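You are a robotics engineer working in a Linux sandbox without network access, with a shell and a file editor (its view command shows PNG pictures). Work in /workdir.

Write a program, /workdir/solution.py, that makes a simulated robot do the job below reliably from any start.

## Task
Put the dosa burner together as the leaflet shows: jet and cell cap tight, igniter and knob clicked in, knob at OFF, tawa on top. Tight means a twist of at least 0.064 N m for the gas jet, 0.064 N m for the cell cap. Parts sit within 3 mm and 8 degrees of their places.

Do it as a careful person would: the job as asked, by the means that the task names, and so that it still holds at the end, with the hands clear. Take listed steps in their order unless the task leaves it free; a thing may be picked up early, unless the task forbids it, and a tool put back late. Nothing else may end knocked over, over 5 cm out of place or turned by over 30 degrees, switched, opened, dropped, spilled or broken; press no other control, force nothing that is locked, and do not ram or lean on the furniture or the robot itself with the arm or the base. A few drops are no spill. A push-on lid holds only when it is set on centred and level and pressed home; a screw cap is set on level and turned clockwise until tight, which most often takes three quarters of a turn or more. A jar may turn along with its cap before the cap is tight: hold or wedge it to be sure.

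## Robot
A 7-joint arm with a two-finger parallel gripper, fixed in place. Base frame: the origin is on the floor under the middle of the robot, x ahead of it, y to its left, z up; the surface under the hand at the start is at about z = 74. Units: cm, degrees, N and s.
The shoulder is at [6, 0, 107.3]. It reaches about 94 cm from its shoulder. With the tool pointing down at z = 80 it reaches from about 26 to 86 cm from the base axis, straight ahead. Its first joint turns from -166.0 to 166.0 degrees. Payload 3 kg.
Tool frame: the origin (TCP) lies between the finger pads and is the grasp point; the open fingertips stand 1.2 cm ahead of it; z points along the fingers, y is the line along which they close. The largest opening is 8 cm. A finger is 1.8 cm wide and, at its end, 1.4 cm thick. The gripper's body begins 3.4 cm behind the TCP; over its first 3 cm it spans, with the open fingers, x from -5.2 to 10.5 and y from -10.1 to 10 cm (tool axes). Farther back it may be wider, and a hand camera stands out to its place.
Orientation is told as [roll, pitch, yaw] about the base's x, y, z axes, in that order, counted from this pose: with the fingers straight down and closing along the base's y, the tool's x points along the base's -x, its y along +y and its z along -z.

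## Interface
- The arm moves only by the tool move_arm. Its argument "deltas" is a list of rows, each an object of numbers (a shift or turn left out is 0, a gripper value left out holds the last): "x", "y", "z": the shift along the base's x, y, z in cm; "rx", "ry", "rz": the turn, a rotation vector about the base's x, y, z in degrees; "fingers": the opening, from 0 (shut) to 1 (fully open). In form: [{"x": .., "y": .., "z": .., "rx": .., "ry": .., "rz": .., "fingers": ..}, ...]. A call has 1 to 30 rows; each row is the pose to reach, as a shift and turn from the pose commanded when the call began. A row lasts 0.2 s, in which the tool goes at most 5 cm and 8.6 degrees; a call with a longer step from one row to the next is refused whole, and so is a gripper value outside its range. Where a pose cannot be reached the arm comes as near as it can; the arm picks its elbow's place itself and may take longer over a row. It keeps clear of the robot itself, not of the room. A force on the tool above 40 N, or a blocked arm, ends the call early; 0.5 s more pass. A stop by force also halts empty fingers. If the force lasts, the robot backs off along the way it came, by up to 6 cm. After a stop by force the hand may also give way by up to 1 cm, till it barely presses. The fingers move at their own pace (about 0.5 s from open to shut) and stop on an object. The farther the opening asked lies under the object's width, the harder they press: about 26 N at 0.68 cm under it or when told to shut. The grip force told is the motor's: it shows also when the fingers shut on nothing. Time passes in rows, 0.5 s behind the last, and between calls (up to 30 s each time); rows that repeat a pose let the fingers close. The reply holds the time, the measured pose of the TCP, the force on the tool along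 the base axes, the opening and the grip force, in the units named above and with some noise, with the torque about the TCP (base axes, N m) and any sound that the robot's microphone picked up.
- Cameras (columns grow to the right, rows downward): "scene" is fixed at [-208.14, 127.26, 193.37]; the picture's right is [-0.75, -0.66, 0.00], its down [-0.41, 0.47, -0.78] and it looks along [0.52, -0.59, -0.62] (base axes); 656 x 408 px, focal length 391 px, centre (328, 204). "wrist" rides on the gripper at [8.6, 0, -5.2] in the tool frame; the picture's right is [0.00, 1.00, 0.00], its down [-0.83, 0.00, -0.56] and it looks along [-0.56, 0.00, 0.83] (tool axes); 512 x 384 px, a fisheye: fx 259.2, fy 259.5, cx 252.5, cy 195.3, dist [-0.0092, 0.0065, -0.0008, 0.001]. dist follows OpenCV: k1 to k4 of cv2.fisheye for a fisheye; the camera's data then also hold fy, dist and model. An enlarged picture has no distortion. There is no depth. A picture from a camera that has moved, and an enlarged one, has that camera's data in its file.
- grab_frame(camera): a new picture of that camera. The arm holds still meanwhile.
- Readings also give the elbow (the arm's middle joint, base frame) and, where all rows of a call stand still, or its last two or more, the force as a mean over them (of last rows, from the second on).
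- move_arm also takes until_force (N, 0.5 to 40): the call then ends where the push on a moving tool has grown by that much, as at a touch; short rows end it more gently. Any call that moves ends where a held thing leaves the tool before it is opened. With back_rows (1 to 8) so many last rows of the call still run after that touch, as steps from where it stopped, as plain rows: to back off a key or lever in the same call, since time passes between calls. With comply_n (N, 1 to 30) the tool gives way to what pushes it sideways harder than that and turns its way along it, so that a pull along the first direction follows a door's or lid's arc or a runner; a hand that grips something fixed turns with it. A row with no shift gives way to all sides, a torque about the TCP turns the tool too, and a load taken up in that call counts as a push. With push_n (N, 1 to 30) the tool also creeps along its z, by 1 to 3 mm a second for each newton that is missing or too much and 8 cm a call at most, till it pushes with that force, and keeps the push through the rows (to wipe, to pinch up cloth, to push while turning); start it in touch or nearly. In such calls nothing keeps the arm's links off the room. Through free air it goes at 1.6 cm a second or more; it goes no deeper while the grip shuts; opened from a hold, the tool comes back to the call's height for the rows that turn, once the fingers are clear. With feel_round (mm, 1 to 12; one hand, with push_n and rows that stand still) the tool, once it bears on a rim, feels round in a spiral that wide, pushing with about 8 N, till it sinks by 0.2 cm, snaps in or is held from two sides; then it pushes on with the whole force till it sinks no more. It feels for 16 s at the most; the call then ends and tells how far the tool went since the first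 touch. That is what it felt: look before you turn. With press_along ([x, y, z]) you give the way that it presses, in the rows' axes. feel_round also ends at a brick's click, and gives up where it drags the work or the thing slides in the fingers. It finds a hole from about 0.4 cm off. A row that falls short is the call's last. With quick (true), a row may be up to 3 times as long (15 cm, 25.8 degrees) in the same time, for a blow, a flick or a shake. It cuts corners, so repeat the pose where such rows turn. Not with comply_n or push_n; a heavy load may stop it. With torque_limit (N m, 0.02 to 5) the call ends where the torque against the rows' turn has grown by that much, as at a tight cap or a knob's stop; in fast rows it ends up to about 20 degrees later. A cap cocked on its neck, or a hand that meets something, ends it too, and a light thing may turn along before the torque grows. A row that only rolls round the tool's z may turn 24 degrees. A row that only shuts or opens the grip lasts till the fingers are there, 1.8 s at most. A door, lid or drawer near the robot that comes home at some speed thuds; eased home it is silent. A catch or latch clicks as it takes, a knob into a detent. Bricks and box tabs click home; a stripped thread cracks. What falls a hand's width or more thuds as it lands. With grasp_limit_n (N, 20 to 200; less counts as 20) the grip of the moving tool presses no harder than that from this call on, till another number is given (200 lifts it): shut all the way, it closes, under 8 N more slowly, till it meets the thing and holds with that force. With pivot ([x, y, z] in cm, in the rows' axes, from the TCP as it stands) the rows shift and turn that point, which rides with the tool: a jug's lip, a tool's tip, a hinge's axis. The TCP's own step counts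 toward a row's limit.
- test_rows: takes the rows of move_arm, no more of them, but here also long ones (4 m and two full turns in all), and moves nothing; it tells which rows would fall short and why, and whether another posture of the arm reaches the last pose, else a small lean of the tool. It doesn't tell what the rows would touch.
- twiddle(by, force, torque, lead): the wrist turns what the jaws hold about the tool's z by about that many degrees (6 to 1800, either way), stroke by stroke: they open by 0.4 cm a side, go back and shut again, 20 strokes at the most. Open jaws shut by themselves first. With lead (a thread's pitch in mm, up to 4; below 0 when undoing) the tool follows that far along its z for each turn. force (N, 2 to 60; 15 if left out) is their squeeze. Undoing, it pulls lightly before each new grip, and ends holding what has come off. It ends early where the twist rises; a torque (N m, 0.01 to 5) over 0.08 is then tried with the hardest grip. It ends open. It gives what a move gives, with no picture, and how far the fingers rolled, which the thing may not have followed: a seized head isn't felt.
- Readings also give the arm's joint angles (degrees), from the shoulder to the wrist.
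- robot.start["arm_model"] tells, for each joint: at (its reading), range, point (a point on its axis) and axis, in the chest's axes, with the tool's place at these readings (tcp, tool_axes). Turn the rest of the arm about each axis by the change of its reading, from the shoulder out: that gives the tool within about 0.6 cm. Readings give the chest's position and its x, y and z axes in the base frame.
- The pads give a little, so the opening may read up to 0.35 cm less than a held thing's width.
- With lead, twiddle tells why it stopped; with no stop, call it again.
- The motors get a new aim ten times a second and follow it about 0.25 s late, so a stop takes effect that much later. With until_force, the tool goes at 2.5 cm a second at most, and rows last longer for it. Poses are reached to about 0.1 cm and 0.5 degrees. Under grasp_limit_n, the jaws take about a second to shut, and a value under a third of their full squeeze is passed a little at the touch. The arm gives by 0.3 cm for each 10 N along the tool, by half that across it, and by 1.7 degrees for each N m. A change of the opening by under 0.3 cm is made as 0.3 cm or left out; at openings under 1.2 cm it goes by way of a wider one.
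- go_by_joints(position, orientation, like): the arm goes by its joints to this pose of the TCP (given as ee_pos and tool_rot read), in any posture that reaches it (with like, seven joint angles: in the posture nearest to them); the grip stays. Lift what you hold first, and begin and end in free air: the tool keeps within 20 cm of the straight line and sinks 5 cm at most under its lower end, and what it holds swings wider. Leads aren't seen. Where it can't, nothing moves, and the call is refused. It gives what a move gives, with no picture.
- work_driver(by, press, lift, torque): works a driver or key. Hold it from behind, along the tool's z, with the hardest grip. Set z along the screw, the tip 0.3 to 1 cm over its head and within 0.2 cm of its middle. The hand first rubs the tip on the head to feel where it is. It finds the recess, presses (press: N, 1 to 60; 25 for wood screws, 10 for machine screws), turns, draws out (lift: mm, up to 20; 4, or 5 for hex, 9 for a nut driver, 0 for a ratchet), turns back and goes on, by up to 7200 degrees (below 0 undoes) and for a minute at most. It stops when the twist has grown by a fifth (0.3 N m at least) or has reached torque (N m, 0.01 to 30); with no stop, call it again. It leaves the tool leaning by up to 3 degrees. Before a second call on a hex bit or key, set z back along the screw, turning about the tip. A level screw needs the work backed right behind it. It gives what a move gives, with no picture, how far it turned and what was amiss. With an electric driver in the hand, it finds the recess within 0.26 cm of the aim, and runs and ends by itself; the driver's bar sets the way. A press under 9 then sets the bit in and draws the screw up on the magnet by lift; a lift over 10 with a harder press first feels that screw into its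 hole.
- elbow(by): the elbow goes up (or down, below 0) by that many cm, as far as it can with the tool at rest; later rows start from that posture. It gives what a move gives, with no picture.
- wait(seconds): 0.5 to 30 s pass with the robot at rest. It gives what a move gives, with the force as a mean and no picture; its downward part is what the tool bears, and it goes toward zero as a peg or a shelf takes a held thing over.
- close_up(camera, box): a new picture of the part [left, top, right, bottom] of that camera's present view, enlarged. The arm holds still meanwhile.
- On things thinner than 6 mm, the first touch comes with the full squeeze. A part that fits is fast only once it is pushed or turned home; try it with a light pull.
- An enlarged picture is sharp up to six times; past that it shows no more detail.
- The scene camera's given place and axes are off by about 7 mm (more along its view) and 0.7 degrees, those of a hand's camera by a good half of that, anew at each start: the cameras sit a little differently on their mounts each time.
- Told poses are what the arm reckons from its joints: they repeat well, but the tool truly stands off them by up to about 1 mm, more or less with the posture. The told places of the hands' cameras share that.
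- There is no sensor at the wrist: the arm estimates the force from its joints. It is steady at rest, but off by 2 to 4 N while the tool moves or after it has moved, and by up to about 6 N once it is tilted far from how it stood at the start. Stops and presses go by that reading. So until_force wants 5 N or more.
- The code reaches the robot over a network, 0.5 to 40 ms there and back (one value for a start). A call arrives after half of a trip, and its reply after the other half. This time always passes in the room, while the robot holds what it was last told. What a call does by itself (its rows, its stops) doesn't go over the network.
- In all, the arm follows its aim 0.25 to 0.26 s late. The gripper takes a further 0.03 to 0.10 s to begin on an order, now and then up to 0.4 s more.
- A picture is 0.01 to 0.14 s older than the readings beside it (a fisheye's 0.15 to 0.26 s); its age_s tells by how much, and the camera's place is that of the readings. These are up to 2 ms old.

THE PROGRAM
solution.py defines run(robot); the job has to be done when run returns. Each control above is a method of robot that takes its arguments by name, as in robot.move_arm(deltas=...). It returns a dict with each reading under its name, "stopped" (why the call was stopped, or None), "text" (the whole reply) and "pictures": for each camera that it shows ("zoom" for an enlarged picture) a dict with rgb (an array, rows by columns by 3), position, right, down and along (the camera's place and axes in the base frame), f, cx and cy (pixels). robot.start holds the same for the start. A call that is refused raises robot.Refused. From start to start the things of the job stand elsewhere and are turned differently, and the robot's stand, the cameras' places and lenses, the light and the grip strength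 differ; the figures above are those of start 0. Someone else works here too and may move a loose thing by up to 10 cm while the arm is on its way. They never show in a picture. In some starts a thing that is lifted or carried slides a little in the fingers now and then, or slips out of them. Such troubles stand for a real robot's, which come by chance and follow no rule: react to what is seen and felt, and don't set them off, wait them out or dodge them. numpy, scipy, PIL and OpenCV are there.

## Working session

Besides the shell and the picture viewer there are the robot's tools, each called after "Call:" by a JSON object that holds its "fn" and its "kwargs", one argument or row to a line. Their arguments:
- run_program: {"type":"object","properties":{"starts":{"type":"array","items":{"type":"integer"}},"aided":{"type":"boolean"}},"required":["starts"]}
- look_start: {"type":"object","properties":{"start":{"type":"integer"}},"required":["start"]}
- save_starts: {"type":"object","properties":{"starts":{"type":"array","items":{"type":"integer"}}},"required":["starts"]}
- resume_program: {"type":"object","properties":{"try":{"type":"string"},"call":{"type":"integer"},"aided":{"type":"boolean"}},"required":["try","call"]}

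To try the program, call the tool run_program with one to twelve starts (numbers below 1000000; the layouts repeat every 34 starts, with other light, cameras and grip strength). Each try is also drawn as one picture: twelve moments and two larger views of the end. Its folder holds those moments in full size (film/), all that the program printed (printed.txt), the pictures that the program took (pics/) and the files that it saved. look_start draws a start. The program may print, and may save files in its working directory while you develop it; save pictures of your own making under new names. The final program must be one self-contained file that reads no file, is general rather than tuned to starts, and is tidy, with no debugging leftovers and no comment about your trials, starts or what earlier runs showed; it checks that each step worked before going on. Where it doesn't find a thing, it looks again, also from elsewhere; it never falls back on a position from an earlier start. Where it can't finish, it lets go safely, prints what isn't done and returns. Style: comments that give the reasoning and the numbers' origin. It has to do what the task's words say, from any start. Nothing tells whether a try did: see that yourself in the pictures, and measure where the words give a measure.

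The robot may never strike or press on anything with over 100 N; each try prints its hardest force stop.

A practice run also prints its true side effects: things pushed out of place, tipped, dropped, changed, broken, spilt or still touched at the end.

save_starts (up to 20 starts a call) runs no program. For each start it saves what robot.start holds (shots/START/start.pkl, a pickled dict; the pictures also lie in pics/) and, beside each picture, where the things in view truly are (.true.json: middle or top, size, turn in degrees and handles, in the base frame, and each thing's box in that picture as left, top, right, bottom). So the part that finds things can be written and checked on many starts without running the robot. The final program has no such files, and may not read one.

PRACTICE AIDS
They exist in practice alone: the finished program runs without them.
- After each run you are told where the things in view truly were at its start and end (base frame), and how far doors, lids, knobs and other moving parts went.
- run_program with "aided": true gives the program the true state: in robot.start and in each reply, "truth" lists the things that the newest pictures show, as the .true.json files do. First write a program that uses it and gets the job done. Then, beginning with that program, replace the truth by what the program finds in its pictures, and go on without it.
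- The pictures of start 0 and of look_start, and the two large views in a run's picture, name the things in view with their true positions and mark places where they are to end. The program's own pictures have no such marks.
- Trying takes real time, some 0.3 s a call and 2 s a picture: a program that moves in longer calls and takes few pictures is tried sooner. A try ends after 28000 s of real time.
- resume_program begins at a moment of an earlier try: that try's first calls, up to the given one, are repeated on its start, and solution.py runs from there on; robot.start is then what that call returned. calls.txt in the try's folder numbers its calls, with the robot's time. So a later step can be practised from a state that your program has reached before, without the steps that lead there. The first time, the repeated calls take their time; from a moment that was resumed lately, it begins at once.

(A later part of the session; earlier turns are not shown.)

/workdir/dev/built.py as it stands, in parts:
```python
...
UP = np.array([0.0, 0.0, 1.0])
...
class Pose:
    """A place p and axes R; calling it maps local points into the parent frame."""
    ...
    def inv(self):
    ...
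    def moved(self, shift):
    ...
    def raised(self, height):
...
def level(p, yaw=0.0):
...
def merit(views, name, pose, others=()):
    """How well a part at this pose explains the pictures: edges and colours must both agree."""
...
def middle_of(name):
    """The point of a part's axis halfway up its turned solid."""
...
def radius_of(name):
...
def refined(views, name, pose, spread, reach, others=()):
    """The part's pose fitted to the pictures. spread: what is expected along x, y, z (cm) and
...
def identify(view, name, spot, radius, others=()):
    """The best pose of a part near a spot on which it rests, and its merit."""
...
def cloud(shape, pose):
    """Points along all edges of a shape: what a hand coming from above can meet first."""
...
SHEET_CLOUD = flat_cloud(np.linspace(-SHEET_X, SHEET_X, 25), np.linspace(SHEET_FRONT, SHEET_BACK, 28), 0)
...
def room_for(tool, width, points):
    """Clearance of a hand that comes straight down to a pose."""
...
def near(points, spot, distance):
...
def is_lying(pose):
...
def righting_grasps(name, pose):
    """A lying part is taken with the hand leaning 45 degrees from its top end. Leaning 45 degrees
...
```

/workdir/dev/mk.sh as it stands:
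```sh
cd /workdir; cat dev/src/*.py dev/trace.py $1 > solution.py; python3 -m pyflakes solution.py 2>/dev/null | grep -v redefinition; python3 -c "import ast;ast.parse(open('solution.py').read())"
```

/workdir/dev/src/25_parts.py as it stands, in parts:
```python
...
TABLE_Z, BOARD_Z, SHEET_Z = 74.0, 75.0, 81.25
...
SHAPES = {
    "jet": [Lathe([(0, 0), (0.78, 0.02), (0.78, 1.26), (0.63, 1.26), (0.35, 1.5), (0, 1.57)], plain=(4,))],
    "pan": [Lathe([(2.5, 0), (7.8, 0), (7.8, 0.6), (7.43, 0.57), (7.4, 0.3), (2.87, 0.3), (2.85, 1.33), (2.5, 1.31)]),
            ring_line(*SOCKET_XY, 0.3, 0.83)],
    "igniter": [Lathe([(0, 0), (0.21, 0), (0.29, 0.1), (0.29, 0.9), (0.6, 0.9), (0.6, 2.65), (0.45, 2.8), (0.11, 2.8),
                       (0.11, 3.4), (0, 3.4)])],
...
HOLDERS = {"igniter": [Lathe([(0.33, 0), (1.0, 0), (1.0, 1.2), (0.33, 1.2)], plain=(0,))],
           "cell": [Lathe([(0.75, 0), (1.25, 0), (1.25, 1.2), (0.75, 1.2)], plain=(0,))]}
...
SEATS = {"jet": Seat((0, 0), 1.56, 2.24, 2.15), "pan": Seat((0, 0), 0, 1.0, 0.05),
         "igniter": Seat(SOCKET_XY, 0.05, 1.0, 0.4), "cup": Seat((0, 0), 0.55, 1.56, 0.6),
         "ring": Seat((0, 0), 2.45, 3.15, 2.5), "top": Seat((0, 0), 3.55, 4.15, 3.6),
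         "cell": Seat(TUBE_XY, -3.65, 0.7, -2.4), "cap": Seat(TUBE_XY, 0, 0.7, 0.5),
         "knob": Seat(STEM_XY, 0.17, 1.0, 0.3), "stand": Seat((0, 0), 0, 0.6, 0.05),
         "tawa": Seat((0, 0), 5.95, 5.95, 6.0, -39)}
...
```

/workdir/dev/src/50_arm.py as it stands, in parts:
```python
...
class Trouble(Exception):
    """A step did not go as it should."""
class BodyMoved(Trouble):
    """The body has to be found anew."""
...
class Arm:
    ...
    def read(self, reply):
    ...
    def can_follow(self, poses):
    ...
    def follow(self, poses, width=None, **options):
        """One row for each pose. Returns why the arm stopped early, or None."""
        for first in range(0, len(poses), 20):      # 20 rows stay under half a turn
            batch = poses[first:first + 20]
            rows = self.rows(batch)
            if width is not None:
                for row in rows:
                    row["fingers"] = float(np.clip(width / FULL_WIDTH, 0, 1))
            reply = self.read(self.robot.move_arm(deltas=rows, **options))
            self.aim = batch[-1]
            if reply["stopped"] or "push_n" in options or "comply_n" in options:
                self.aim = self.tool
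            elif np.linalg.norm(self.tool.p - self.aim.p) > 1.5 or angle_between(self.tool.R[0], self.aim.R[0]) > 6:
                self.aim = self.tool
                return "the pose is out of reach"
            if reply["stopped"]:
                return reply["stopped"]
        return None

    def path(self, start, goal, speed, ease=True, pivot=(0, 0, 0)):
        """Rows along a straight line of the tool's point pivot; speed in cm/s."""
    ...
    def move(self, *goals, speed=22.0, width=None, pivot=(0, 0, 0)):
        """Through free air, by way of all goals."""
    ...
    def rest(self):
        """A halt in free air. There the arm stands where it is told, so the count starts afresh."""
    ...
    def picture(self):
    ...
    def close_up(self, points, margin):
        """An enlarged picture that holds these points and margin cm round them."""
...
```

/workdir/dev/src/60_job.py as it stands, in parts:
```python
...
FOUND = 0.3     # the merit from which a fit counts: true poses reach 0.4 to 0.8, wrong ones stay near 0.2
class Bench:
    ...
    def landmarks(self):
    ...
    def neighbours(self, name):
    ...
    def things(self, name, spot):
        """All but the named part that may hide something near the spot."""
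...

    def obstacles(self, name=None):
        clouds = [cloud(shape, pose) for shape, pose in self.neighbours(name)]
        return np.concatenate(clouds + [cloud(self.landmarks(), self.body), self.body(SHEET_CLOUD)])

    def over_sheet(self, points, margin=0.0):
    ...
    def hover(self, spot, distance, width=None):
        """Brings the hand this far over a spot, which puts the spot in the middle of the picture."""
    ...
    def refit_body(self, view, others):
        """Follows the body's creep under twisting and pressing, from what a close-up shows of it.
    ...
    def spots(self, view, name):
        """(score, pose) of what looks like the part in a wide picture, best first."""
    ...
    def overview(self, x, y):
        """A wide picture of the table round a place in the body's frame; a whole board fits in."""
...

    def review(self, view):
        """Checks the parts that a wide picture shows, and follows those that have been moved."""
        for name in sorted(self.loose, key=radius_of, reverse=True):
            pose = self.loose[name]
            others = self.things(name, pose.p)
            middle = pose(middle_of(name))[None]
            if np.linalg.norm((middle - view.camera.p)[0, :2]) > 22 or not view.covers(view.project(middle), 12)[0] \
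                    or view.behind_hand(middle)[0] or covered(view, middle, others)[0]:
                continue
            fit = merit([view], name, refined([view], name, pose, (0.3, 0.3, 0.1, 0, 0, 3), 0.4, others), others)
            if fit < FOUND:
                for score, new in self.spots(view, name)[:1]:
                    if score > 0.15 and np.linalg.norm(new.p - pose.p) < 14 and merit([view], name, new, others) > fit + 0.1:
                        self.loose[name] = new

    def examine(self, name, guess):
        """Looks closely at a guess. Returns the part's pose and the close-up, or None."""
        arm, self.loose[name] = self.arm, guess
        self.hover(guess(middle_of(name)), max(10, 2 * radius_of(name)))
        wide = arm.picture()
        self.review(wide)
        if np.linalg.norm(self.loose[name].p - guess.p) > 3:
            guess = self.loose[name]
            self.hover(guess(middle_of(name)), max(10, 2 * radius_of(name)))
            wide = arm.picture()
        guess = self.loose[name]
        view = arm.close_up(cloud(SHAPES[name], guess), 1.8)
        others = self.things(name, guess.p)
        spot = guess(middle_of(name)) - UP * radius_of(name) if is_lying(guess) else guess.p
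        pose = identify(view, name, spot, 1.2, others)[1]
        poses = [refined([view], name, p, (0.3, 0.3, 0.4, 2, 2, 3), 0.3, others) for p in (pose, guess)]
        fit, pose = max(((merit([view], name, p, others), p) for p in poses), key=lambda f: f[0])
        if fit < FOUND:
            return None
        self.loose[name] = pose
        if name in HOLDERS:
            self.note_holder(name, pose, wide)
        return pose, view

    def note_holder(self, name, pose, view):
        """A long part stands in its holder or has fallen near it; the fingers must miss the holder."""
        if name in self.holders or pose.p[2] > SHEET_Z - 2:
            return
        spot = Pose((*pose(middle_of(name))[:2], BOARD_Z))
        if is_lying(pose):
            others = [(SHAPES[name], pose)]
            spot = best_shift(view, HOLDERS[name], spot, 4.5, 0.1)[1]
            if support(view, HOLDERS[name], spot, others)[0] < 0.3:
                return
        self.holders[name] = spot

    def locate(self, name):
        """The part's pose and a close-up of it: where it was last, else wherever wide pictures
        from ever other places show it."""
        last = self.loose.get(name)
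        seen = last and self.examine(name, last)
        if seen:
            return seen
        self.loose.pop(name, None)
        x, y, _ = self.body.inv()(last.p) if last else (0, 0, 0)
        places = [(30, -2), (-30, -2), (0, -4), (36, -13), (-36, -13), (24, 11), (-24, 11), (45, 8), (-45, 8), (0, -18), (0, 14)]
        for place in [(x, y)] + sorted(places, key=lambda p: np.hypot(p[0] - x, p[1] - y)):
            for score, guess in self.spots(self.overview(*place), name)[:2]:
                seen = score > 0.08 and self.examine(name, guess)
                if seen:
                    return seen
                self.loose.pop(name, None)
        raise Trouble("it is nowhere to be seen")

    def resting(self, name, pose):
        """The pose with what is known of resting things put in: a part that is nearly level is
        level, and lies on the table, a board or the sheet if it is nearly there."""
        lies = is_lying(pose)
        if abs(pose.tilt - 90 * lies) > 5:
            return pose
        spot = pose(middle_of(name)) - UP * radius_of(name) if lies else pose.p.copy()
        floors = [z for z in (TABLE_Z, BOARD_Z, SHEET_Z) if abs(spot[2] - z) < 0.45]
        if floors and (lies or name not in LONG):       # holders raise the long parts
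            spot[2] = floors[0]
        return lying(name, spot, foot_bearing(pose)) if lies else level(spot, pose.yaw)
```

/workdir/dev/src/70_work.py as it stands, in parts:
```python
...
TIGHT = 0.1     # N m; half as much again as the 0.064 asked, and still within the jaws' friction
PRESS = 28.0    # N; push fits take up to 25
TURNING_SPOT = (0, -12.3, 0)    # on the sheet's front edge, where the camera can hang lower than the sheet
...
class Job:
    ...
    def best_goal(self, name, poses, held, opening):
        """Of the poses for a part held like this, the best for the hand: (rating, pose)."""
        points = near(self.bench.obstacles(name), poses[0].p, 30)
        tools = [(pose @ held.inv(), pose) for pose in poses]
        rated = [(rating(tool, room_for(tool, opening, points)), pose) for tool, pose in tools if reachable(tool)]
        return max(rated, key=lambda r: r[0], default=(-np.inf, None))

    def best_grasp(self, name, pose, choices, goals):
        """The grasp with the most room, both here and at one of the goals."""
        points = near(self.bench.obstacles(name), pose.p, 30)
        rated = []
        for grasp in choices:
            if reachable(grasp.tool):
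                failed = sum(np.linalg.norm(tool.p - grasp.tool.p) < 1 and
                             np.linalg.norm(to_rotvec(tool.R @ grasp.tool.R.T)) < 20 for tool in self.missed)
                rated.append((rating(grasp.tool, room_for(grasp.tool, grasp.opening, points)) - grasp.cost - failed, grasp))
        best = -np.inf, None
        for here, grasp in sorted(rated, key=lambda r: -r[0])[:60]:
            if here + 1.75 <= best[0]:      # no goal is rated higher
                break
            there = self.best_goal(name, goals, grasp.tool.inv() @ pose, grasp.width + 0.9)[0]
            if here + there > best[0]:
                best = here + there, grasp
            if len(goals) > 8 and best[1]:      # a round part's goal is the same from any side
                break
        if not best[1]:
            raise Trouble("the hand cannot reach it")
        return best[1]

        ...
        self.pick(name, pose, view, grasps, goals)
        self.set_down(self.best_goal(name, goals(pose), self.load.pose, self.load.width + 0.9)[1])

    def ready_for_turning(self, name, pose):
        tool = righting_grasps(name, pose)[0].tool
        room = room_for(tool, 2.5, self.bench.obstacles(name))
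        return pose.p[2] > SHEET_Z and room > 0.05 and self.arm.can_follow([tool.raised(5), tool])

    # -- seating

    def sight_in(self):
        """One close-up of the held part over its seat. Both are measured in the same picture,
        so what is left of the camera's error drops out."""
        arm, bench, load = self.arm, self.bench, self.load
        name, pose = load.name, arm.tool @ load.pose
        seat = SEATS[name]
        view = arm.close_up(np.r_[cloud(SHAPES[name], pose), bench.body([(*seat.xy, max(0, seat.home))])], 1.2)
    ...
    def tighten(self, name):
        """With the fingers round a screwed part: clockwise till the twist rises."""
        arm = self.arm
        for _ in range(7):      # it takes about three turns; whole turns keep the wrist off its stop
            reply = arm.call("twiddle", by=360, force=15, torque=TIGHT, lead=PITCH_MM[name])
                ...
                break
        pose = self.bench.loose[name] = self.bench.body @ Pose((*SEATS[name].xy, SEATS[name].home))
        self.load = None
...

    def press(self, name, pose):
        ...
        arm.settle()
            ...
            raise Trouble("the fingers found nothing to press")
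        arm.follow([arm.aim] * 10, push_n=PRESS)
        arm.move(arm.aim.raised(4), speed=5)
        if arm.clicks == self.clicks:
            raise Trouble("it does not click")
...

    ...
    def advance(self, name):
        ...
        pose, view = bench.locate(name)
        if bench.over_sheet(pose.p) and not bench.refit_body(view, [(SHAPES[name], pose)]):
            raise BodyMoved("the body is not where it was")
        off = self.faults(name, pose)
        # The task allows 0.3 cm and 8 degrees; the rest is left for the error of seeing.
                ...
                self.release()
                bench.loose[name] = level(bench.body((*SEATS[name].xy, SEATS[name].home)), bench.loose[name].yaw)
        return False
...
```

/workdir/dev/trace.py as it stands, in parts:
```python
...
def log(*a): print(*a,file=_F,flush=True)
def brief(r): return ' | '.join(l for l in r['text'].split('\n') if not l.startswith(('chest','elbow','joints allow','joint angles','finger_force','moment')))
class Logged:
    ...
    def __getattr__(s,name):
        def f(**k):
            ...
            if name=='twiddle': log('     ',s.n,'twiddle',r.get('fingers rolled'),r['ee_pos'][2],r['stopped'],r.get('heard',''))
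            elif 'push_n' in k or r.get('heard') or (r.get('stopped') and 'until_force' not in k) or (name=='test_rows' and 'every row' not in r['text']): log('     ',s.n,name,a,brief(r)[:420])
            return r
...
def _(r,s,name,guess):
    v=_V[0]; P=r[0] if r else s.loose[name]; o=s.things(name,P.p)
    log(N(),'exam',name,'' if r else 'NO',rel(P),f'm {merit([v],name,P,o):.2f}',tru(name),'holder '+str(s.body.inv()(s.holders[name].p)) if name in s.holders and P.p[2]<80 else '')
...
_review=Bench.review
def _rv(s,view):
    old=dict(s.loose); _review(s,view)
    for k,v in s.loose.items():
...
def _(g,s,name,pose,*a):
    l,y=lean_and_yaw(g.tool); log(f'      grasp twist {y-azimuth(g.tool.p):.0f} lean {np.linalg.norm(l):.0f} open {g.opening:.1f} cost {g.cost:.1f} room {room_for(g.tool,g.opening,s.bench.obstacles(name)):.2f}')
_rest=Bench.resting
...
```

View /workdir/dev/m.png

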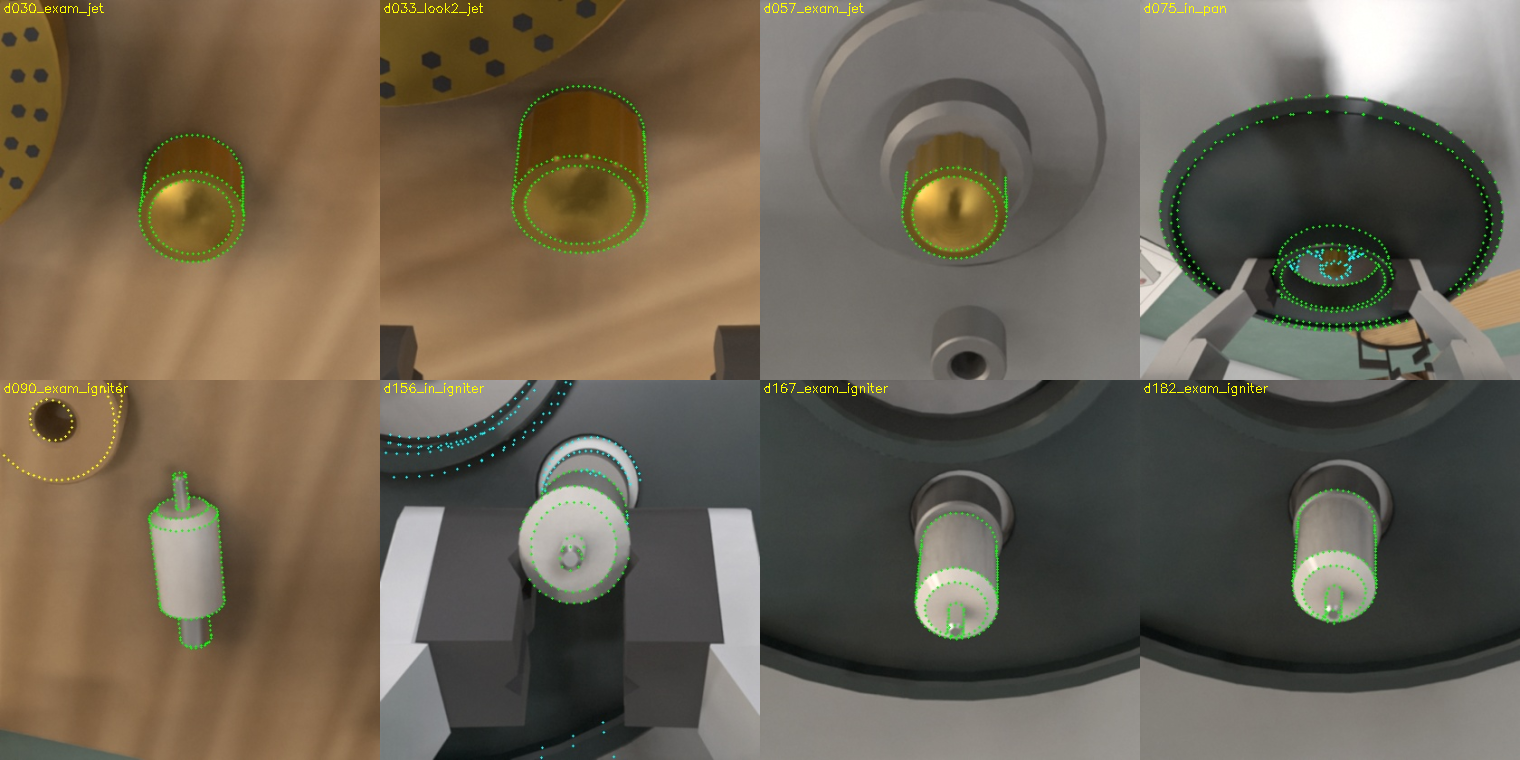

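```bash
cd /workdir && python3 - <<'E'
p='dev/src/50_arm.py'; s=open(p).read()
a=s.index('            if reply["stopped"] or "push_n"'); b=s.index('        return None\n\n    def path')
s=s[:a]+'''            why = reply["stopped"] or ("the pose is out of reach" if "out of reach" in reply["text"] else None)
            if why or "push_n" in options:
                self.aim = self.tool
            if why:
                return why
'''+s[b:]
open(p,'w').write(s)

p='dev/src/60_job.py'; s=open(p).read()
a=s.index('    def examine('); b=s.index('    def note_holder')
s=s[:a]+'''    def examine(self, name, guess):
        """Looks closely at a guess. Returns the part's pose and the close-up, or None."""
        arm, self.loose[name] = self.arm, guess
        self.hover(guess(middle_of(name)), max(10, 2 * radius_of(name)))
        self.wide = arm.picture()
        self.review(self.wide, name)
        view = arm.close_up(cloud(SHAPES[name], guess), 1.8)
        others = self.things(name, guess.p)
        spot = guess(middle_of(name)) - UP * radius_of(name) if is_lying(guess) else guess.p
        poses = [refined([view], name, pose, (0.3, 0.3, 0.25, 2, 2, 3), 0.3, others)
                 for pose in (identify(view, name, spot, 1.2, others)[1], guess)]
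        fit, pose = max(((merit([view], name, pose, others), pose) for pose in poses), key=lambda f: f[0])
        if np.linalg.norm((guess.p - self.seat(name).p)[:2]) < 1:
            seated = self.on_seat(name, view, guess.yaw, others)
            if seated[0] > 0.8 * fit:
                fit, pose = seated
        if fit < FOUND:
            del self.loose[name]
            return None
        self.loose[name] = pose
        if name in HOLDERS:
            self.note_holder(name, pose, self.wide)
        return pose, view

    def seat(self, name, yaw=None):
        pose = self.body @ level((*SEATS[name].xy, SEATS[name].home), SEATS[name].yaw)
        return pose if yaw is None else level(pose.p, yaw)

    def on_seat(self, name, view, yaw, others):
        """(merit, pose) of a part on its seat. One picture can hardly tell higher from nearer, but
        most parts have no play sideways there, and the two that have cannot be at another height."""
        if not self.refit_body(view, [(SHAPES[name], self.seat(name, yaw))]):
            raise BodyMoved("the body is not where it was")
        others = self.things(name, self.seat(name).p)
        free = name in ("stand", "tawa")
        spread = (0.3, 0.3, 0.02, 1, 1, 3) if free else (0.02, 0.02, 0.2, 1, 1, 3)
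        poses = [refined([view], name, self.seat(name, yaw).raised(h), spread, 0.4 if free else 0.2, others)
                 for h in ((0,) if free else (0, 0.3, 0.6, 0.9))]
        return max(((merit([view], name, pose, others), pose) for pose in poses), key=lambda f: f[0])

'''+s[b:]
s=s.replace('''    def review(self, view):
        """Checks the parts that a wide picture shows, and follows those that have been moved."""
        for name in sorted(self.loose, key=radius_of, reverse=True):''','''    def review(self, view, but):
        """Checks the other parts that a wide picture shows, and follows those that have been moved."""
        for name in sorted(set(self.loose) - {but}, key=radius_of, reverse=True):''')
a=s.index('    def locate('); b=s.index('    def resting')
s=s[:a]+'''    def locate(self, name):
        """The part's pose and a close-up of it: where it was last, else wherever wide pictures
        from ever other places show it."""
        last = self.loose.get(name)
        seen = last and self.examine(name, last)
        if seen:
            return seen
        x, y, _ = self.body.inv()(last.p) if last else (0, 0, 0)
        places = [(30, -2), (-30, -2), (0, -4), (36, -13), (-36, -13), (24, 11), (-24, 11), (45, 8), (-45, 8), (0, -18), (0, 14)]
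        for place in [(x, y)] + sorted(places, key=lambda p: np.hypot(p[0] - x, p[1] - y)):
            for score, guess in self.spots(self.overview(*place), name)[:2]:
                seen = score > 0.08 and self.examine(name, guess)
                if seen:
                    return seen
        raise Trouble("it is nowhere to be seen")

'''+s[b:]
s=s.replace("self.wide = arm.picture()","wide = arm.picture()").replace("self.wide","wide")
s=s.replace('''    def obstacles(self, name=None):
        clouds = [cloud(shape, pose) for shape, pose in self.neighbours(name)]
        return np.concatenate(clouds + [cloud(self.landmarks(), self.body), self.body(SHEET_CLOUD)])
''','''    def obstacles(self, name=None, spot=None):
        """Points on all but the named part. Round a spot the sheet is left out, as the fingertips
        are meant to come close to it there."""
        clouds = [cloud(shape, pose) for shape, pose in self.neighbours(name)]
        sheet = self.body(SHEET_CLOUD)
        if spot is not None:
            sheet = sheet[np.linalg.norm(sheet - spot, axis=1) > 4]
        points = np.concatenate(clouds + [cloud(self.landmarks(), self.body), sheet])
        return points if spot is None else near(points, spot, 30)
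''')
open(p,'w').write(s)

p='dev/src/70_work.py'; s=open(p).read()
s=s.replace("near(self.bench.obstacles(name), poses[0].p, 30)","self.bench.obstacles(name, poses[0].p)")
s=s.replace("near(self.bench.obstacles(name), pose.p, 30)","self.bench.obstacles(name, pose.p)")
a=s.index('    def ready_for_turning'); b=s.index('    # -- seating')
s=s[:a]+'''    def ready_for_turning(self, name, pose):
        grasp = righting_grasps(name, self.bench.resting(name, pose))[0]
        return pose.p[2] > SHEET_Z and room_for(grasp.tool, grasp.opening, self.bench.obstacles(name, pose.p)) > 0.1 \\
            and self.arm.can_follow([grasp.tool.raised(5), grasp.tool])

'''+s[b:]
s=s.replace('''        arm.follow([arm.aim] * 10, push_n=PRESS)
        arm.move(arm.aim.raised(4), speed=5)
''','''        for force in PRESSES:
            arm.follow([arm.aim] * 6, push_n=force)
            if arm.clicks > self.clicks:
                break
        arm.move(arm.aim.raised(4), speed=5)
        arm.rest()
''').replace("PRESS = 28.0    # N; push fits take up to 25","PRESSES = (15, 23, 30)      # N; push fits take 5 to 25, so no harder than it takes")
s=s.replace('''        if bench.over_sheet(pose.p) and not bench.refit_body(view, [(SHAPES[name], pose)]):
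            raise BodyMoved("the body is not where it was")
''','')
s=s.replace("bench.loose[name] = level(bench.body((*SEATS[name].xy, SEATS[name].home)), bench.loose[name].yaw)","bench.loose[name] = bench.seat(name, bench.loose[name].yaw)")
s=s.replace("pose = self.bench.loose[name] = self.bench.body @ Pose((*SEATS[name].xy, SEATS[name].home))","self.bench.loose[name] = self.bench.seat(name)")
open(p,'w').write(s)
p='dev/trace.py'; s=open(p).read()
s=s.replace("def _rv(s,view):","def _rv(s,view,but):").replace("_review(s,view)","_review(s,view,but)").replace("P=r[0] if r else s.loose[name]","P=r[0] if r else guess")
s=s.replace("s.bench.obstacles(name))","s.bench.obstacles(name,pose.p))")
s=s.replace("""log('     ',s.n,name,a,brief(r)[:420])""","""log('     ',s.n,name,a,r.get('ee_pos'),r.get('contact_force'),r.get('heard',''),r.get('stopped') or '',*[l for l in r['text'].split('\\n') if not l.startswith(('chest','elbow','joint','finger_force','moment','time','ee_pos','tool_rot','contact','mean f','width','heard','stopped'))])""")
open(p,'w').write(s)
E
bash dev/mk.sh
```

```text
(no output)
```

Call:
{"fn": "run_program", "kwargs": {
  "starts": [0,3,11],
  "aided": true
}}

```text
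start 0: the program ran to its end; ended at 549 s after 285 calls; force stops 0; side effects: none; picture: runs/026_start0/film.png
truly, at the start (base frame, cm): steel burner body middle [49.6, 39.7, 78.7], turned -45.0 degrees; drip pan middle [14.9, 59.9, 75.7], turned -131.0 degrees; burner cup middle [38.5, 57.0, 76.3], turned -46.0 degrees; flame ring middle [32.4, 51.0, 75.8], turned -46.0 degrees; burner top middle [29.7, 43.3, 75.7], turned 43.0 degrees; round pan stand middle [33.2, 73.1, 78.0], turned -46.0 degrees; igniter cell middle [74.2, 8.6, 77.5], turned -40.0 degrees; black iron tawa middle [71.5, 20.2, 77.4], turned -130.0 degrees; gas jet middle [29.1, 55.0, 75.7], turned -41.0 degrees; spark igniter middle [44.4, 67.2, 75.6], turned 65.0 degrees; gas knob middle [68.9, 3.3, 76.2], turned -40.0 degrees; cell cap middle [56.6, 14.9, 75.9], turned -40.0 degrees; parts board middle [71.1, 19.7, 75.1], turned -40.0 degrees
truly, at the end (base frame, cm): steel burner body middle [49.5, 39.7, 78.7], turned -45.0 degrees; drip pan middle [50.5, 40.6, 82.6], turned 58.0 degrees; burner cup middle [38.5, 57.0, 76.3], turned -46.0 degrees; flame ring middle [32.4, 51.0, 75.8], turned -46.0 degrees; burner top middle [29.7, 43.3, 75.7], turned 43.0 degrees; round pan stand middle [33.2, 73.1, 78.0], turned -46.0 degrees; black iron tawa middle [71.5, 20.2, 77.4], turned -130.0 degrees; gas jet middle [50.5, 40.7, 83.5], turned -102.0 degrees; spark igniter middle [44.2, 67.3, 75.6], turned 154.0 degrees; cell cap middle [56.6, 14.9, 75.9], turned -40.0 degrees; parts board middle [71.1, 19.7, 75.1], turned -40.0 degrees
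pan: it does not go in
pan: it is nowhere to be seen
pan: it is nowhere to be seen
pan: it does not show in the fingers as it should
not done: pan

start 3: the program ran to its end; ended at 203 s after 104 calls; force stops 0; side effects: none; picture: runs/026_start3/film.png
truly, at the start (base frame, cm): steel burner body middle [44.3, 41.5, 78.7], turned -47.0 degrees; drip pan middle [13.4, 62.1, 75.7], turned -45.0 degrees; burner cup middle [33.0, 59.2, 76.3], turned -45.0 degrees; flame ring middle [24.4, 55.1, 75.8], turned -122.0 degrees; burner top middle [18.4, 49.0, 75.7], turned -68.0 degrees; round pan stand middle [27.5, 75.2, 78.0], turned -45.0 degrees; igniter cell middle [67.6, 12.9, 77.5], turned -47.0 degrees; black iron tawa middle [66.2, 24.7, 77.4], turned -137.0 degrees; spark igniter middle [37.4, 65.0, 75.6], turned 98.0 degrees; gas knob middle [61.7, 8.3, 76.2], turned -47.0 degrees; cell cap middle [50.9, 21.2, 75.9], turned -47.0 degrees; parts board middle [65.8, 24.3, 75.1], turned -47.0 degrees
truly, at the end (base frame, cm): steel burner body middle [44.2, 41.4, 78.7], turned -47.0 degrees; drip pan middle [13.4, 62.1, 75.7], turned -45.0 degrees; burner cup middle [33.0, 59.2, 76.3], turned -45.0 degrees; flame ring middle [24.4, 55.1, 75.8], turned -122.0 degrees; burner top middle [18.4, 49.0, 75.7], turned -68.0 degrees; round pan stand middle [27.5, 75.2, 78.0], turned -45.0 degrees; igniter cell middle [67.6, 12.9, 77.5], turned -47.0 degrees; black iron tawa middle [66.2, 24.7, 77.4], turned -137.0 degrees; gas jet middle [45.2, 42.4, 83.7], turned -60.0 degrees; spark igniter middle [37.2, 64.9, 75.6], turned -173.0 degrees; gas knob middle [61.7, 8.3, 76.2], turned -47.0 degrees; cell cap middle [50.9, 21.2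, 75.9], turned -47.0 degrees; parts board middle [65.8, 24.3, 75.1], turned -47.0 degrees
jet: it is no longer where it was
jet: it does not get tight
jet: the arm stopped on its way: stopped in row 3: the held thing left the tool; the commanded pose is now the measured one
jet: the arm stopped on its way: stopped in row 3: the held thing left the tool; the commanded pose is now the measured one
not done: jet

start 11: the program ran to its end; ended at 272 s after 150 calls; force stops 0; side effects: none; picture: runs/026_start11/film.png
truly, at the start (base frame, cm): steel burner body middle [47.2, 42.9, 78.7], turned -46.0 degrees; drip pan middle [14.3, 58.1, 75.7], turned -40.0 degrees; burner cup middle [34.6, 57.2, 76.3], turned -44.0 degrees; flame ring middle [28.6, 51.0, 75.8], turned -44.0 degrees; burner top middle [23.3, 45.0, 75.7], turned -44.0 degrees; round pan stand middle [28.7, 73.1, 78.0], turned -44.0 degrees; igniter cell middle [71.1, 14.8, 77.5], turned -45.0 degrees; black iron tawa middle [69.4, 26.5, 77.4], turned -135.0 degrees; gas jet middle [29.4, 59.0, 75.7], turned -44.0 degrees; spark igniter middle [40.8, 64.0, 77.0], turned -44.0 degrees; gas knob middle [65.3, 10.0, 76.2], turned -45.0 degrees; cell cap middle [54.1, 22.6, 75.9], turned -45.0 degrees; parts board middle [69.0, 26.1, 75.1], turned -45.0 degrees
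truly, at the end (base frame, cm): steel burner body middle [47.1, 42.9, 78.7], turned -46.0 degrees; drip pan middle [14.3, 58.1, 75.7], turned -40.0 degrees; burner cup middle [34.6, 57.2, 76.3], turned -44.0 degrees; flame ring middle [28.6, 51.0, 75.8], turned -44.0 degrees; burner top middle [23.3, 45.0, 75.7], turned -44.0 degrees; round pan stand middle [28.7, 73.1, 78.0], turned -44.0 degrees; igniter cell middle [71.1, 14.8, 77.5], turned -45.0 degrees; black iron tawa middle [69.4, 26.5, 77.4], turned -135.0 degrees; gas jet middle [47.2, 38.7, 82.0], turned -12.0 degrees; spark igniter middle [40.8, 64.0, 77.0], turned -44.0 degrees; gas knob middle [65.3, 10.0, 76.2], turned -45.0 degrees; cell cap middle [54.1, 22.6, 75.9], turned -45.0 degrees; parts board middle [69.0, 26.1, 75.1], turned -45.0 degrees
truly, parts that move: dosa box inner wall turns from 90 (shut) to 0 (open) degrees: -0 at the start, -0 to -0 on the way, -0 at the end
jet: it does not get tight
jet: it does not get tight
jet: it does not get tight
jet: the fingers shut to 2.9 cm, not 1.5
not done: jet
```

```bash
cd /workdir; for s in 3 11; do echo == $s; cut -c1-230 runs/026_start$s/trace.txt | head -42; done; echo == 0; sed -n '/===== jet/,$p' runs/026_start0/trace.txt | cut -c1-230 | head -22
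```

```text
== 3
19 body True (array([45.37, 42.41, 81.25]), -47.0) [ 0.1  -0.3   0.11 -0.21 -0.13  0.86] [-0.01 -0.05]
26 survey tawa[27. 10.] stand[-36.   9.] pan[-36. -10.] ring[-24.  -7.] cup[-21.   2.] top[-23. -15.] knob[ 36. -12.] cap[ 19. -11.] jet[-26.  -0.] cell[37. -4.] igniter[-22.  11.] MISSING set()
29   MOVED igniter [-21.91  11.15  -5.66] tilt 90.0 yaw 94.6 -> [-23.05  10.75  -5.66] tilt 90.0 yaw 139.6 T [-22.    9.6  -6.2] 90 145
30 exam jet  [-25.66   0.03  -6.39] tilt 0.5 yaw 47.0 m 0.58 T [-25.6  -0.   -6.2] 0 2 
      grasp twist 86 lean 12 open 2.9 cost 0.5 room 0.64
33 !!!! jet: it is no longer where it was
40 exam jet  [-25.74   0.08  -6.48] tilt 0.9 yaw 47.0 m 0.55 T [-25.6  -0.   -6.2] 0 2 
      grasp twist 86 lean 12 open 2.9 cost 0.5 room 0.66
43 look2 jet [-25.64  -0.08  -6.26] tilt 0.5 yaw 47.0 m 0.30
50 held jet 1.51
54 inhand jet  [-0.01  0.03  0.05] [-0.15  0.41  0.37] m 0.59
      body True [-0.06  0.06] 0.67 n 327
58   lower True [ 0.04 -0.    1.88] tilt 0.1 yaw -63.9 [-0.3, 0.2, 3.0]
58 inserted [ 0.04 -0.    1.88] tilt 0.1 yaw -63.9 twist -2
      59 twiddle 360.0 85.03 None 
      60 twiddle 261.0 85.63 the grip shut on nothing 
62 !!!! jet: it does not get tight
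      body True [ 0.01 -0.04] 0.66 n 500
69 exam jet  [0.   0.01 1.64] tilt 0.4 yaw 0.0 m 0.53 T [0.  0.1 1.7] 0 -22 
      grasp twist -4 lean 0 open 2.9 cost 0.0 room 0.52
72 look2 jet [0.   0.02 1.66] tilt 0.3 yaw 0.0 m 0.51
      79 move_arm {} [45.38, 42.49, 86.42] [1.7, -1.0, 0.1]  stopped in row 3: the held thing left the tool; the commanded pose is now the measured one
79 !!!! jet: the arm stopped on its way: stopped in row 3: the held thing left the tool; the commanded pose is now the measured one
      body True [-0.04 -0.1 ] 0.65 n 491
88 exam jet  [-0.01 -0.01  1.65] tilt 0.7 yaw 0.0 m 0.55 T [0.1 0.  1.7] 0 -17 
      grasp twist 2 lean 0 open 2.9 cost 0.0 room 0.52
91 look2 jet [0.02 0.01 1.67] tilt 0.1 yaw 0.0 m 0.53
      98 move_arm {} [45.38, 42.49, 86.54] [0.8, 1.4, 1.4]  stopped in row 3: the held thing left the tool; the commanded pose is now the measured one
98 !!!! jet: the arm stopped on its way: stopped in row 3: the held thing left the tool; the commanded pose is now the measured one
103 ===== jet False t=202
103 !!!! not done: jet
real 198.41793823242188 cpu 19.651030981
== 11
19 body True (array([48.21, 43.9 , 81.25]), -46.3) [-0.26 -0.16 -0.09  0.08 -0.13  0.62] [-0.06  0.02]
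26 survey tawa[27. 10.] stand[-34.   6.] pan[-33. -15.] ring[-19.  -9.] cup[-19.  -1.] top[ 37. -11.] knob[ 36. -11.] cap[ 19. -11.] jet[-24.  -3.] cell[37. -4.] igniter[-19.   9.] MISSING set()
30 exam jet  [-24.04  -3.03  -6.51] tilt 0.6 yaw 46.3 m 0.60 T [-23.9  -3.2  -6.2] 0 2 
      grasp twist -98 lean 12 open 2.9 cost 0.5 room 0.82
34 look2 jet [-23.98  -3.13  -6.29] tilt 0.8 yaw 46.3 m 0.59
41 held jet 1.51
45 inhand jet  [-0.01  0.03 -0.04] [0.07 1.27 0.12] m 0.48
      body True [-0.05  0.02] 0.70 n 268
49   lower True [-0.04  0.01  2.12] tilt 0.3 yaw 120.3 [0.3, 0.4, -0.4]
49 inserted [-0.04  0.01  2.12] tilt 0.3 yaw 120.3 twist -2
      50 twiddle 130.0 84.89 the grip shut on nothing 
52 !!!! jet: it does not get tight
      body True [ 0.02 -0.04] 0.66 n 496
59 exam jet NO [-0.02  0.04  1.56] tilt 0.0 yaw -0.0 m 0.09 T [ 1.2 -3.4 -0.2] 90 36 
66 exam jet  [ 0.97 -3.46 -0.21] tilt 1.5 yaw 46.3 m 0.40 T [ 1.2 -3.4 -0.2] 90 36 
      grasp twist 15 lean 0 open 2.9 cost 0.0 room 0.52
69 look2 jet [ 0.96 -3.45 -0.07] tilt 2.8 yaw 46.3 m 0.33
76 held jet 1.5
79 inhand jet  [ 0.01  0.   -0.06] [-0.02  0.69  0.  ] m 0.41
      body True [-0.01  0.01] 0.64 n 323
83   lower True [ 0.06 -0.03  2.34] tilt 0.1 yaw 31.8 [-0.7, -2.1, 0.7]
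      84 move_arm {'push_n': 9, 'feel_round': 2, 'press_along': [0, 0, -1]} [48.16, 43.74, 84.95] [4.1, 1.4, 6.8]   the tool went since the first touch: [-0.02, -0.11, -0.02]
85 inserted [ 0.11 -0.14  2.33] tilt 0.2 yaw 31.6 twist -1
      86 twiddle 130.0 84.7 the grip shut on nothing 
88 !!!! jet: it does not get tight
      body True [-0.05 -0.05] 0.64 n 494
95 exam jet NO [0.05 0.05 1.56] tilt 0.0 yaw -0.0 m 0.08 T [-2.3 -4.9 -0.3] 90 -28 
102 exam jet  [-2.16 -4.81 -0.17] tilt 2.6 yaw 46.2 m 0.40 T [-2.3 -4.9 -0.3] 90 -28 
      grasp twist -13 lean 0 open 2.9 cost 0.0 room 1.01
105 look2 jet [-2.16 -4.84 -0.11] tilt 2.7 yaw 46.2 m 0.36
112 held jet 1.73
115 inhand jet  [ 0.02  0.03 -0.02] [-0.01 -0.75  0.01] m 0.35
      body True [ 0.01 -0.  ] 0.65 n 321
119   lower True [ 0.01 -0.07  2.29] tilt 0.3 yaw 56.1 [-0.1, -2.2, 0.2]
119 inserted [ 0.01 -0.07  2.29] tilt 0.3 yaw 56.1 twist -0
      120 twiddle 310.0 84.7 the grip shut on nothing 
122 !!!! jet: it does not get tight
      body True [-0.03 -0.03] 0.66 n 494
129 exam jet NO [0.03 0.03 1.56] tilt 0.0 yaw -0.0 m 0.08 T [ 3.2 -4.2 -0.3] 90 34 
136 exam jet  [ 3.34 -4.43  0.11] tilt 1.7 yaw 46.3 m 0.36 T [ 3.2 -4.2 -0.3] 90 34 
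      grasp twist 5 lean 0 open 2.9 cost 0.0 room 1.22
139 look2 jet [ 3.19 -4.57  0.29] tilt 1.5 yaw 46.3 m 0.30
== 0
56 ===== jet True t=175
60 exam pan  [-38.72 -11.91  -6.28] tilt 0.5 yaw 167.9 m 0.50 T [-38.6 -11.9  -6.2] 0 -86 
      grasp twist 77 lean 0 open 7.1 cost 0.0 room 3.00
63 look2 pan [-38.65 -11.91  -6.21] tilt 0.5 yaw 167.4 m 0.31
70 held pan 5.67
74 inhand pan  [0.04 0.02 0.02] [ 0.14 -0.57  0.02] m 0.28
      body True [0.02 0.04] 0.52 n 68
78   lower True [-0.04 -0.05  0.79] tilt 0.2 yaw -0.2 [-1.4, -0.3, 1.1]
      79 move_arm {'push_n': 9, 'feel_round': 2, 'press_along': [0, 0, -1]} [50.5, 40.87, 83.62] [-4.1, 1.0, 5.8]   the tool went since the first touch: [0.0, 0.1, -0.05]
80 !!!! pan: it does not go in
86   lower True [-38.61 -12.02  -6.15] tilt 0.9 yaw 168.0 [-0.7, 0.3, -1.3]
95 exam pan  [-38.65 -12.1   -6.18] tilt 0.3 yaw 176.7 m 0.50 T [-38.5 -12.   -6.2] 0 -78 
      grasp twist 98 lean 0 open 7.1 cost 0.0 room 3.00
98 look2 pan [-38.64 -12.03  -6.22] tilt 0.4 yaw 176.0 m 0.33
105 held pan 5.6
109 inhand pan  [0.06 0.02 0.83] [ 0.18 -0.05  0.22] m 0.24
      body True [-0.   -0.03] 0.52 n 102
113   lower True [-0.05  0.02  0.75] tilt 0.2 yaw 0.1 [-1.2, 1.4, 2.1]
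      114 move_arm {'push_n': 9, 'feel_round': 2, 'press_along': [0, 0, -1]} [50.53, 40.74, 83.9] [0.7, -0.4, 3.4]   the tool went since the first touch: [0.02, -0.07, -0.5]
115 inserted [-0.   -0.01  0.22] tilt 0.3 yaw 1.3 twist -38
      body True [-0.01  0.02] 0.50 n 192
122 exam pan  [0.   0.01 0.68] tilt 4.0 yaw 1.0 m 0.32 T [ 0.1 -0.2 -0.2] 5 105 
```

```bash
cd /workdir && R=runs/026_start0; python3 dev/mont.py dev/m.png 4 380 0 $R/d060*.jpg $R/d063*.jpg $R/d074*.jpg $R/d109*.jpg $R/d122*.jpg runs/026_start3/d043*.jpg runs/026_start11/d066*.jpg runs/026_start11/d079*.jpg; sed -n '102,113p' $R/log.txt | cut -c1-260; ls runs/026_start11/pics | head -20
```

```text
102 move_arm 3 {'x': 0.03, 'y': -0.03, 'z': -0.03, 'rx': -0.01, 'ry': -0.2, 'rz': 0.29}  => time: 260.3 | ee_pos: [14.8, 59.79, 76.59] | tool_rot: [-0.1, -0.1, 178.9] | contact_force: [1.3, 1.2, 0.7] | mean force: [1.29, 1.16, 0.68] | width: 7.07 [59.6, 41.0, 
103 move_arm 3 {'fingers': 0.0}  => time: 261.7 | ee_pos: [14.8, 59.79, 76.59] | tool_rot: [-0.1, -0.1, 178.9] | contact_force: [1.5, -1.1, 2.8] | mean force: [1.39, 0.65, 0.75] | width: 5.6 [59.7, 41.0, 21.2, 112.2, -26.7, 31.6, -79.8]
104 wait   {'seconds': 0.5} => time: 262.7 | ee_pos: [14.8, 59.79, 76.59] | tool_rot: [0.0, -0.1, 178.9] | contact_force: [1.2, 1.0, 0.2] | mean force: [1.2, 0.93, 1.28] | width: 5.6 [59.7, 41.0, 21.2, 112.2, -26.7, 31.6, -79.7]
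105 move_arm 3 {'z': 2.0}  => time: 263.8 | ee_pos: [14.84, 59.84, 78.56] | tool_rot: [0.0, -0.1, 178.9] | contact_force: [0.2, 0.8, -1.5] | width: 5.6 [58.6, 38.6, 22.6, 112.9, -25.6, 33.3, -80.5]
106 move_arm 20 {'x': 19.34, 'y': -10.31, 'z': 8.51, 'rz': -95.36}  => time: 268.4 | ee_pos: [34.16, 49.45, 87.09] | tool_rot: [0.1, 0.2, 83.6] | contact_force: [-1.4, 0.7, -2.3] | width: 5.56 [51.9, 20.9, 8.4, 123.1, -5.1, 36.5, -19.8]
107 move_arm 16 {'x': 16.36, 'y': -8.73, 'z': -2.12, 'rz': -80.69}  => time: 272.1 | ee_pos: [50.55, 40.78, 85.02] | tool_rot: [-0.3, 0.1, 3.0] | contact_force: [0.6, 0.9, -1.3] | width: 5.56 [51.5, 28.0, -9.1, 115.3, 6.7, 37.4, 35.1]
108 wait   {'seconds': 0.5} => time: 273.2 | ee_pos: [50.53, 40.77, 85.02] | tool_rot: [-0.3, 0.1, 3.0] | contact_force: [0.6, 1.0, -1.4] | mean force: [0.59, 0.97, -1.44] | width: 5.56 [51.5, 28.0, -9.1, 115.3, 6.7, 37.5, 35.1]
109 close_up   {'camera': 'wrist', 'box': [64, 10, 424, 370]} =>  
110 move_arm 2 {'x': 0.0, 'y': -0.02, 'z': 0.15, 'rx': 0.48, 'ry': -0.02, 'rz': -0.14}  => time: 274.7 | ee_pos: [50.52, 40.73, 85.11] | tool_rot: [0.4, 0.0, 2.5] | contact_force: [-0.8, 0.6, -1.3] | width: 5.56 [51.2, 27.7, -8.9, 115.7, 7.3, 36.8, 35.0]
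111 wait   {'seconds': 0.5} => time: 275.7 | ee_pos: [50.52, 40.73, 85.12] | tool_rot: [0.4, 0.0, 2.5] | contact_force: [-0.7, 0.6, -1.4] | mean force: [-0.77, 0.62, -1.41] | width: 5.56 [51.2, 27.7, -8.9, 115.7, 7.3, 36.8, 35.0]
112 move_arm 3 {'x': 0.01, 'y': 0.02, 'z': 0.05, 'rx': -0.22, 'ry': 0.04, 'rz': 0.36}  => time: 276.8 | ee_pos: [50.52, 40.75, 85.16] | tool_rot: [0.4, 0.0, 3.0] | contact_force: [0.3, 1.6, -0.6] | mean force: [0.34, 1.63, -0.59] | width: 5.56 [51.1, 27.6, -8.
113 move_arm 13 {'z': -1.95} {'until_force': 6.0} => time: 279.1 | ee_pos: [50.51, 40.79, 84.42] | tool_rot: [0.4, 0.0, 3.0] | contact_force: [-1.2, 1.4, 2.1] | width: 5.56 | stopped in row 8: the force on the tool changed by as much as was asked; the commande
000_scene.json
000_scene.png
000_wrist.json
000_wrist.png
001_wrist.json
001_wrist.png
004_wrist.json
004_wrist.png
008_zoom.json
008_zoom.png
012_zoom.json
012_zoom.png
015_zoom.json
015_zoom.png
019_zoom.json
019_zoom.png
022_zoom.json
022_zoom.png
027_wrist.json
027_wrist.png
```

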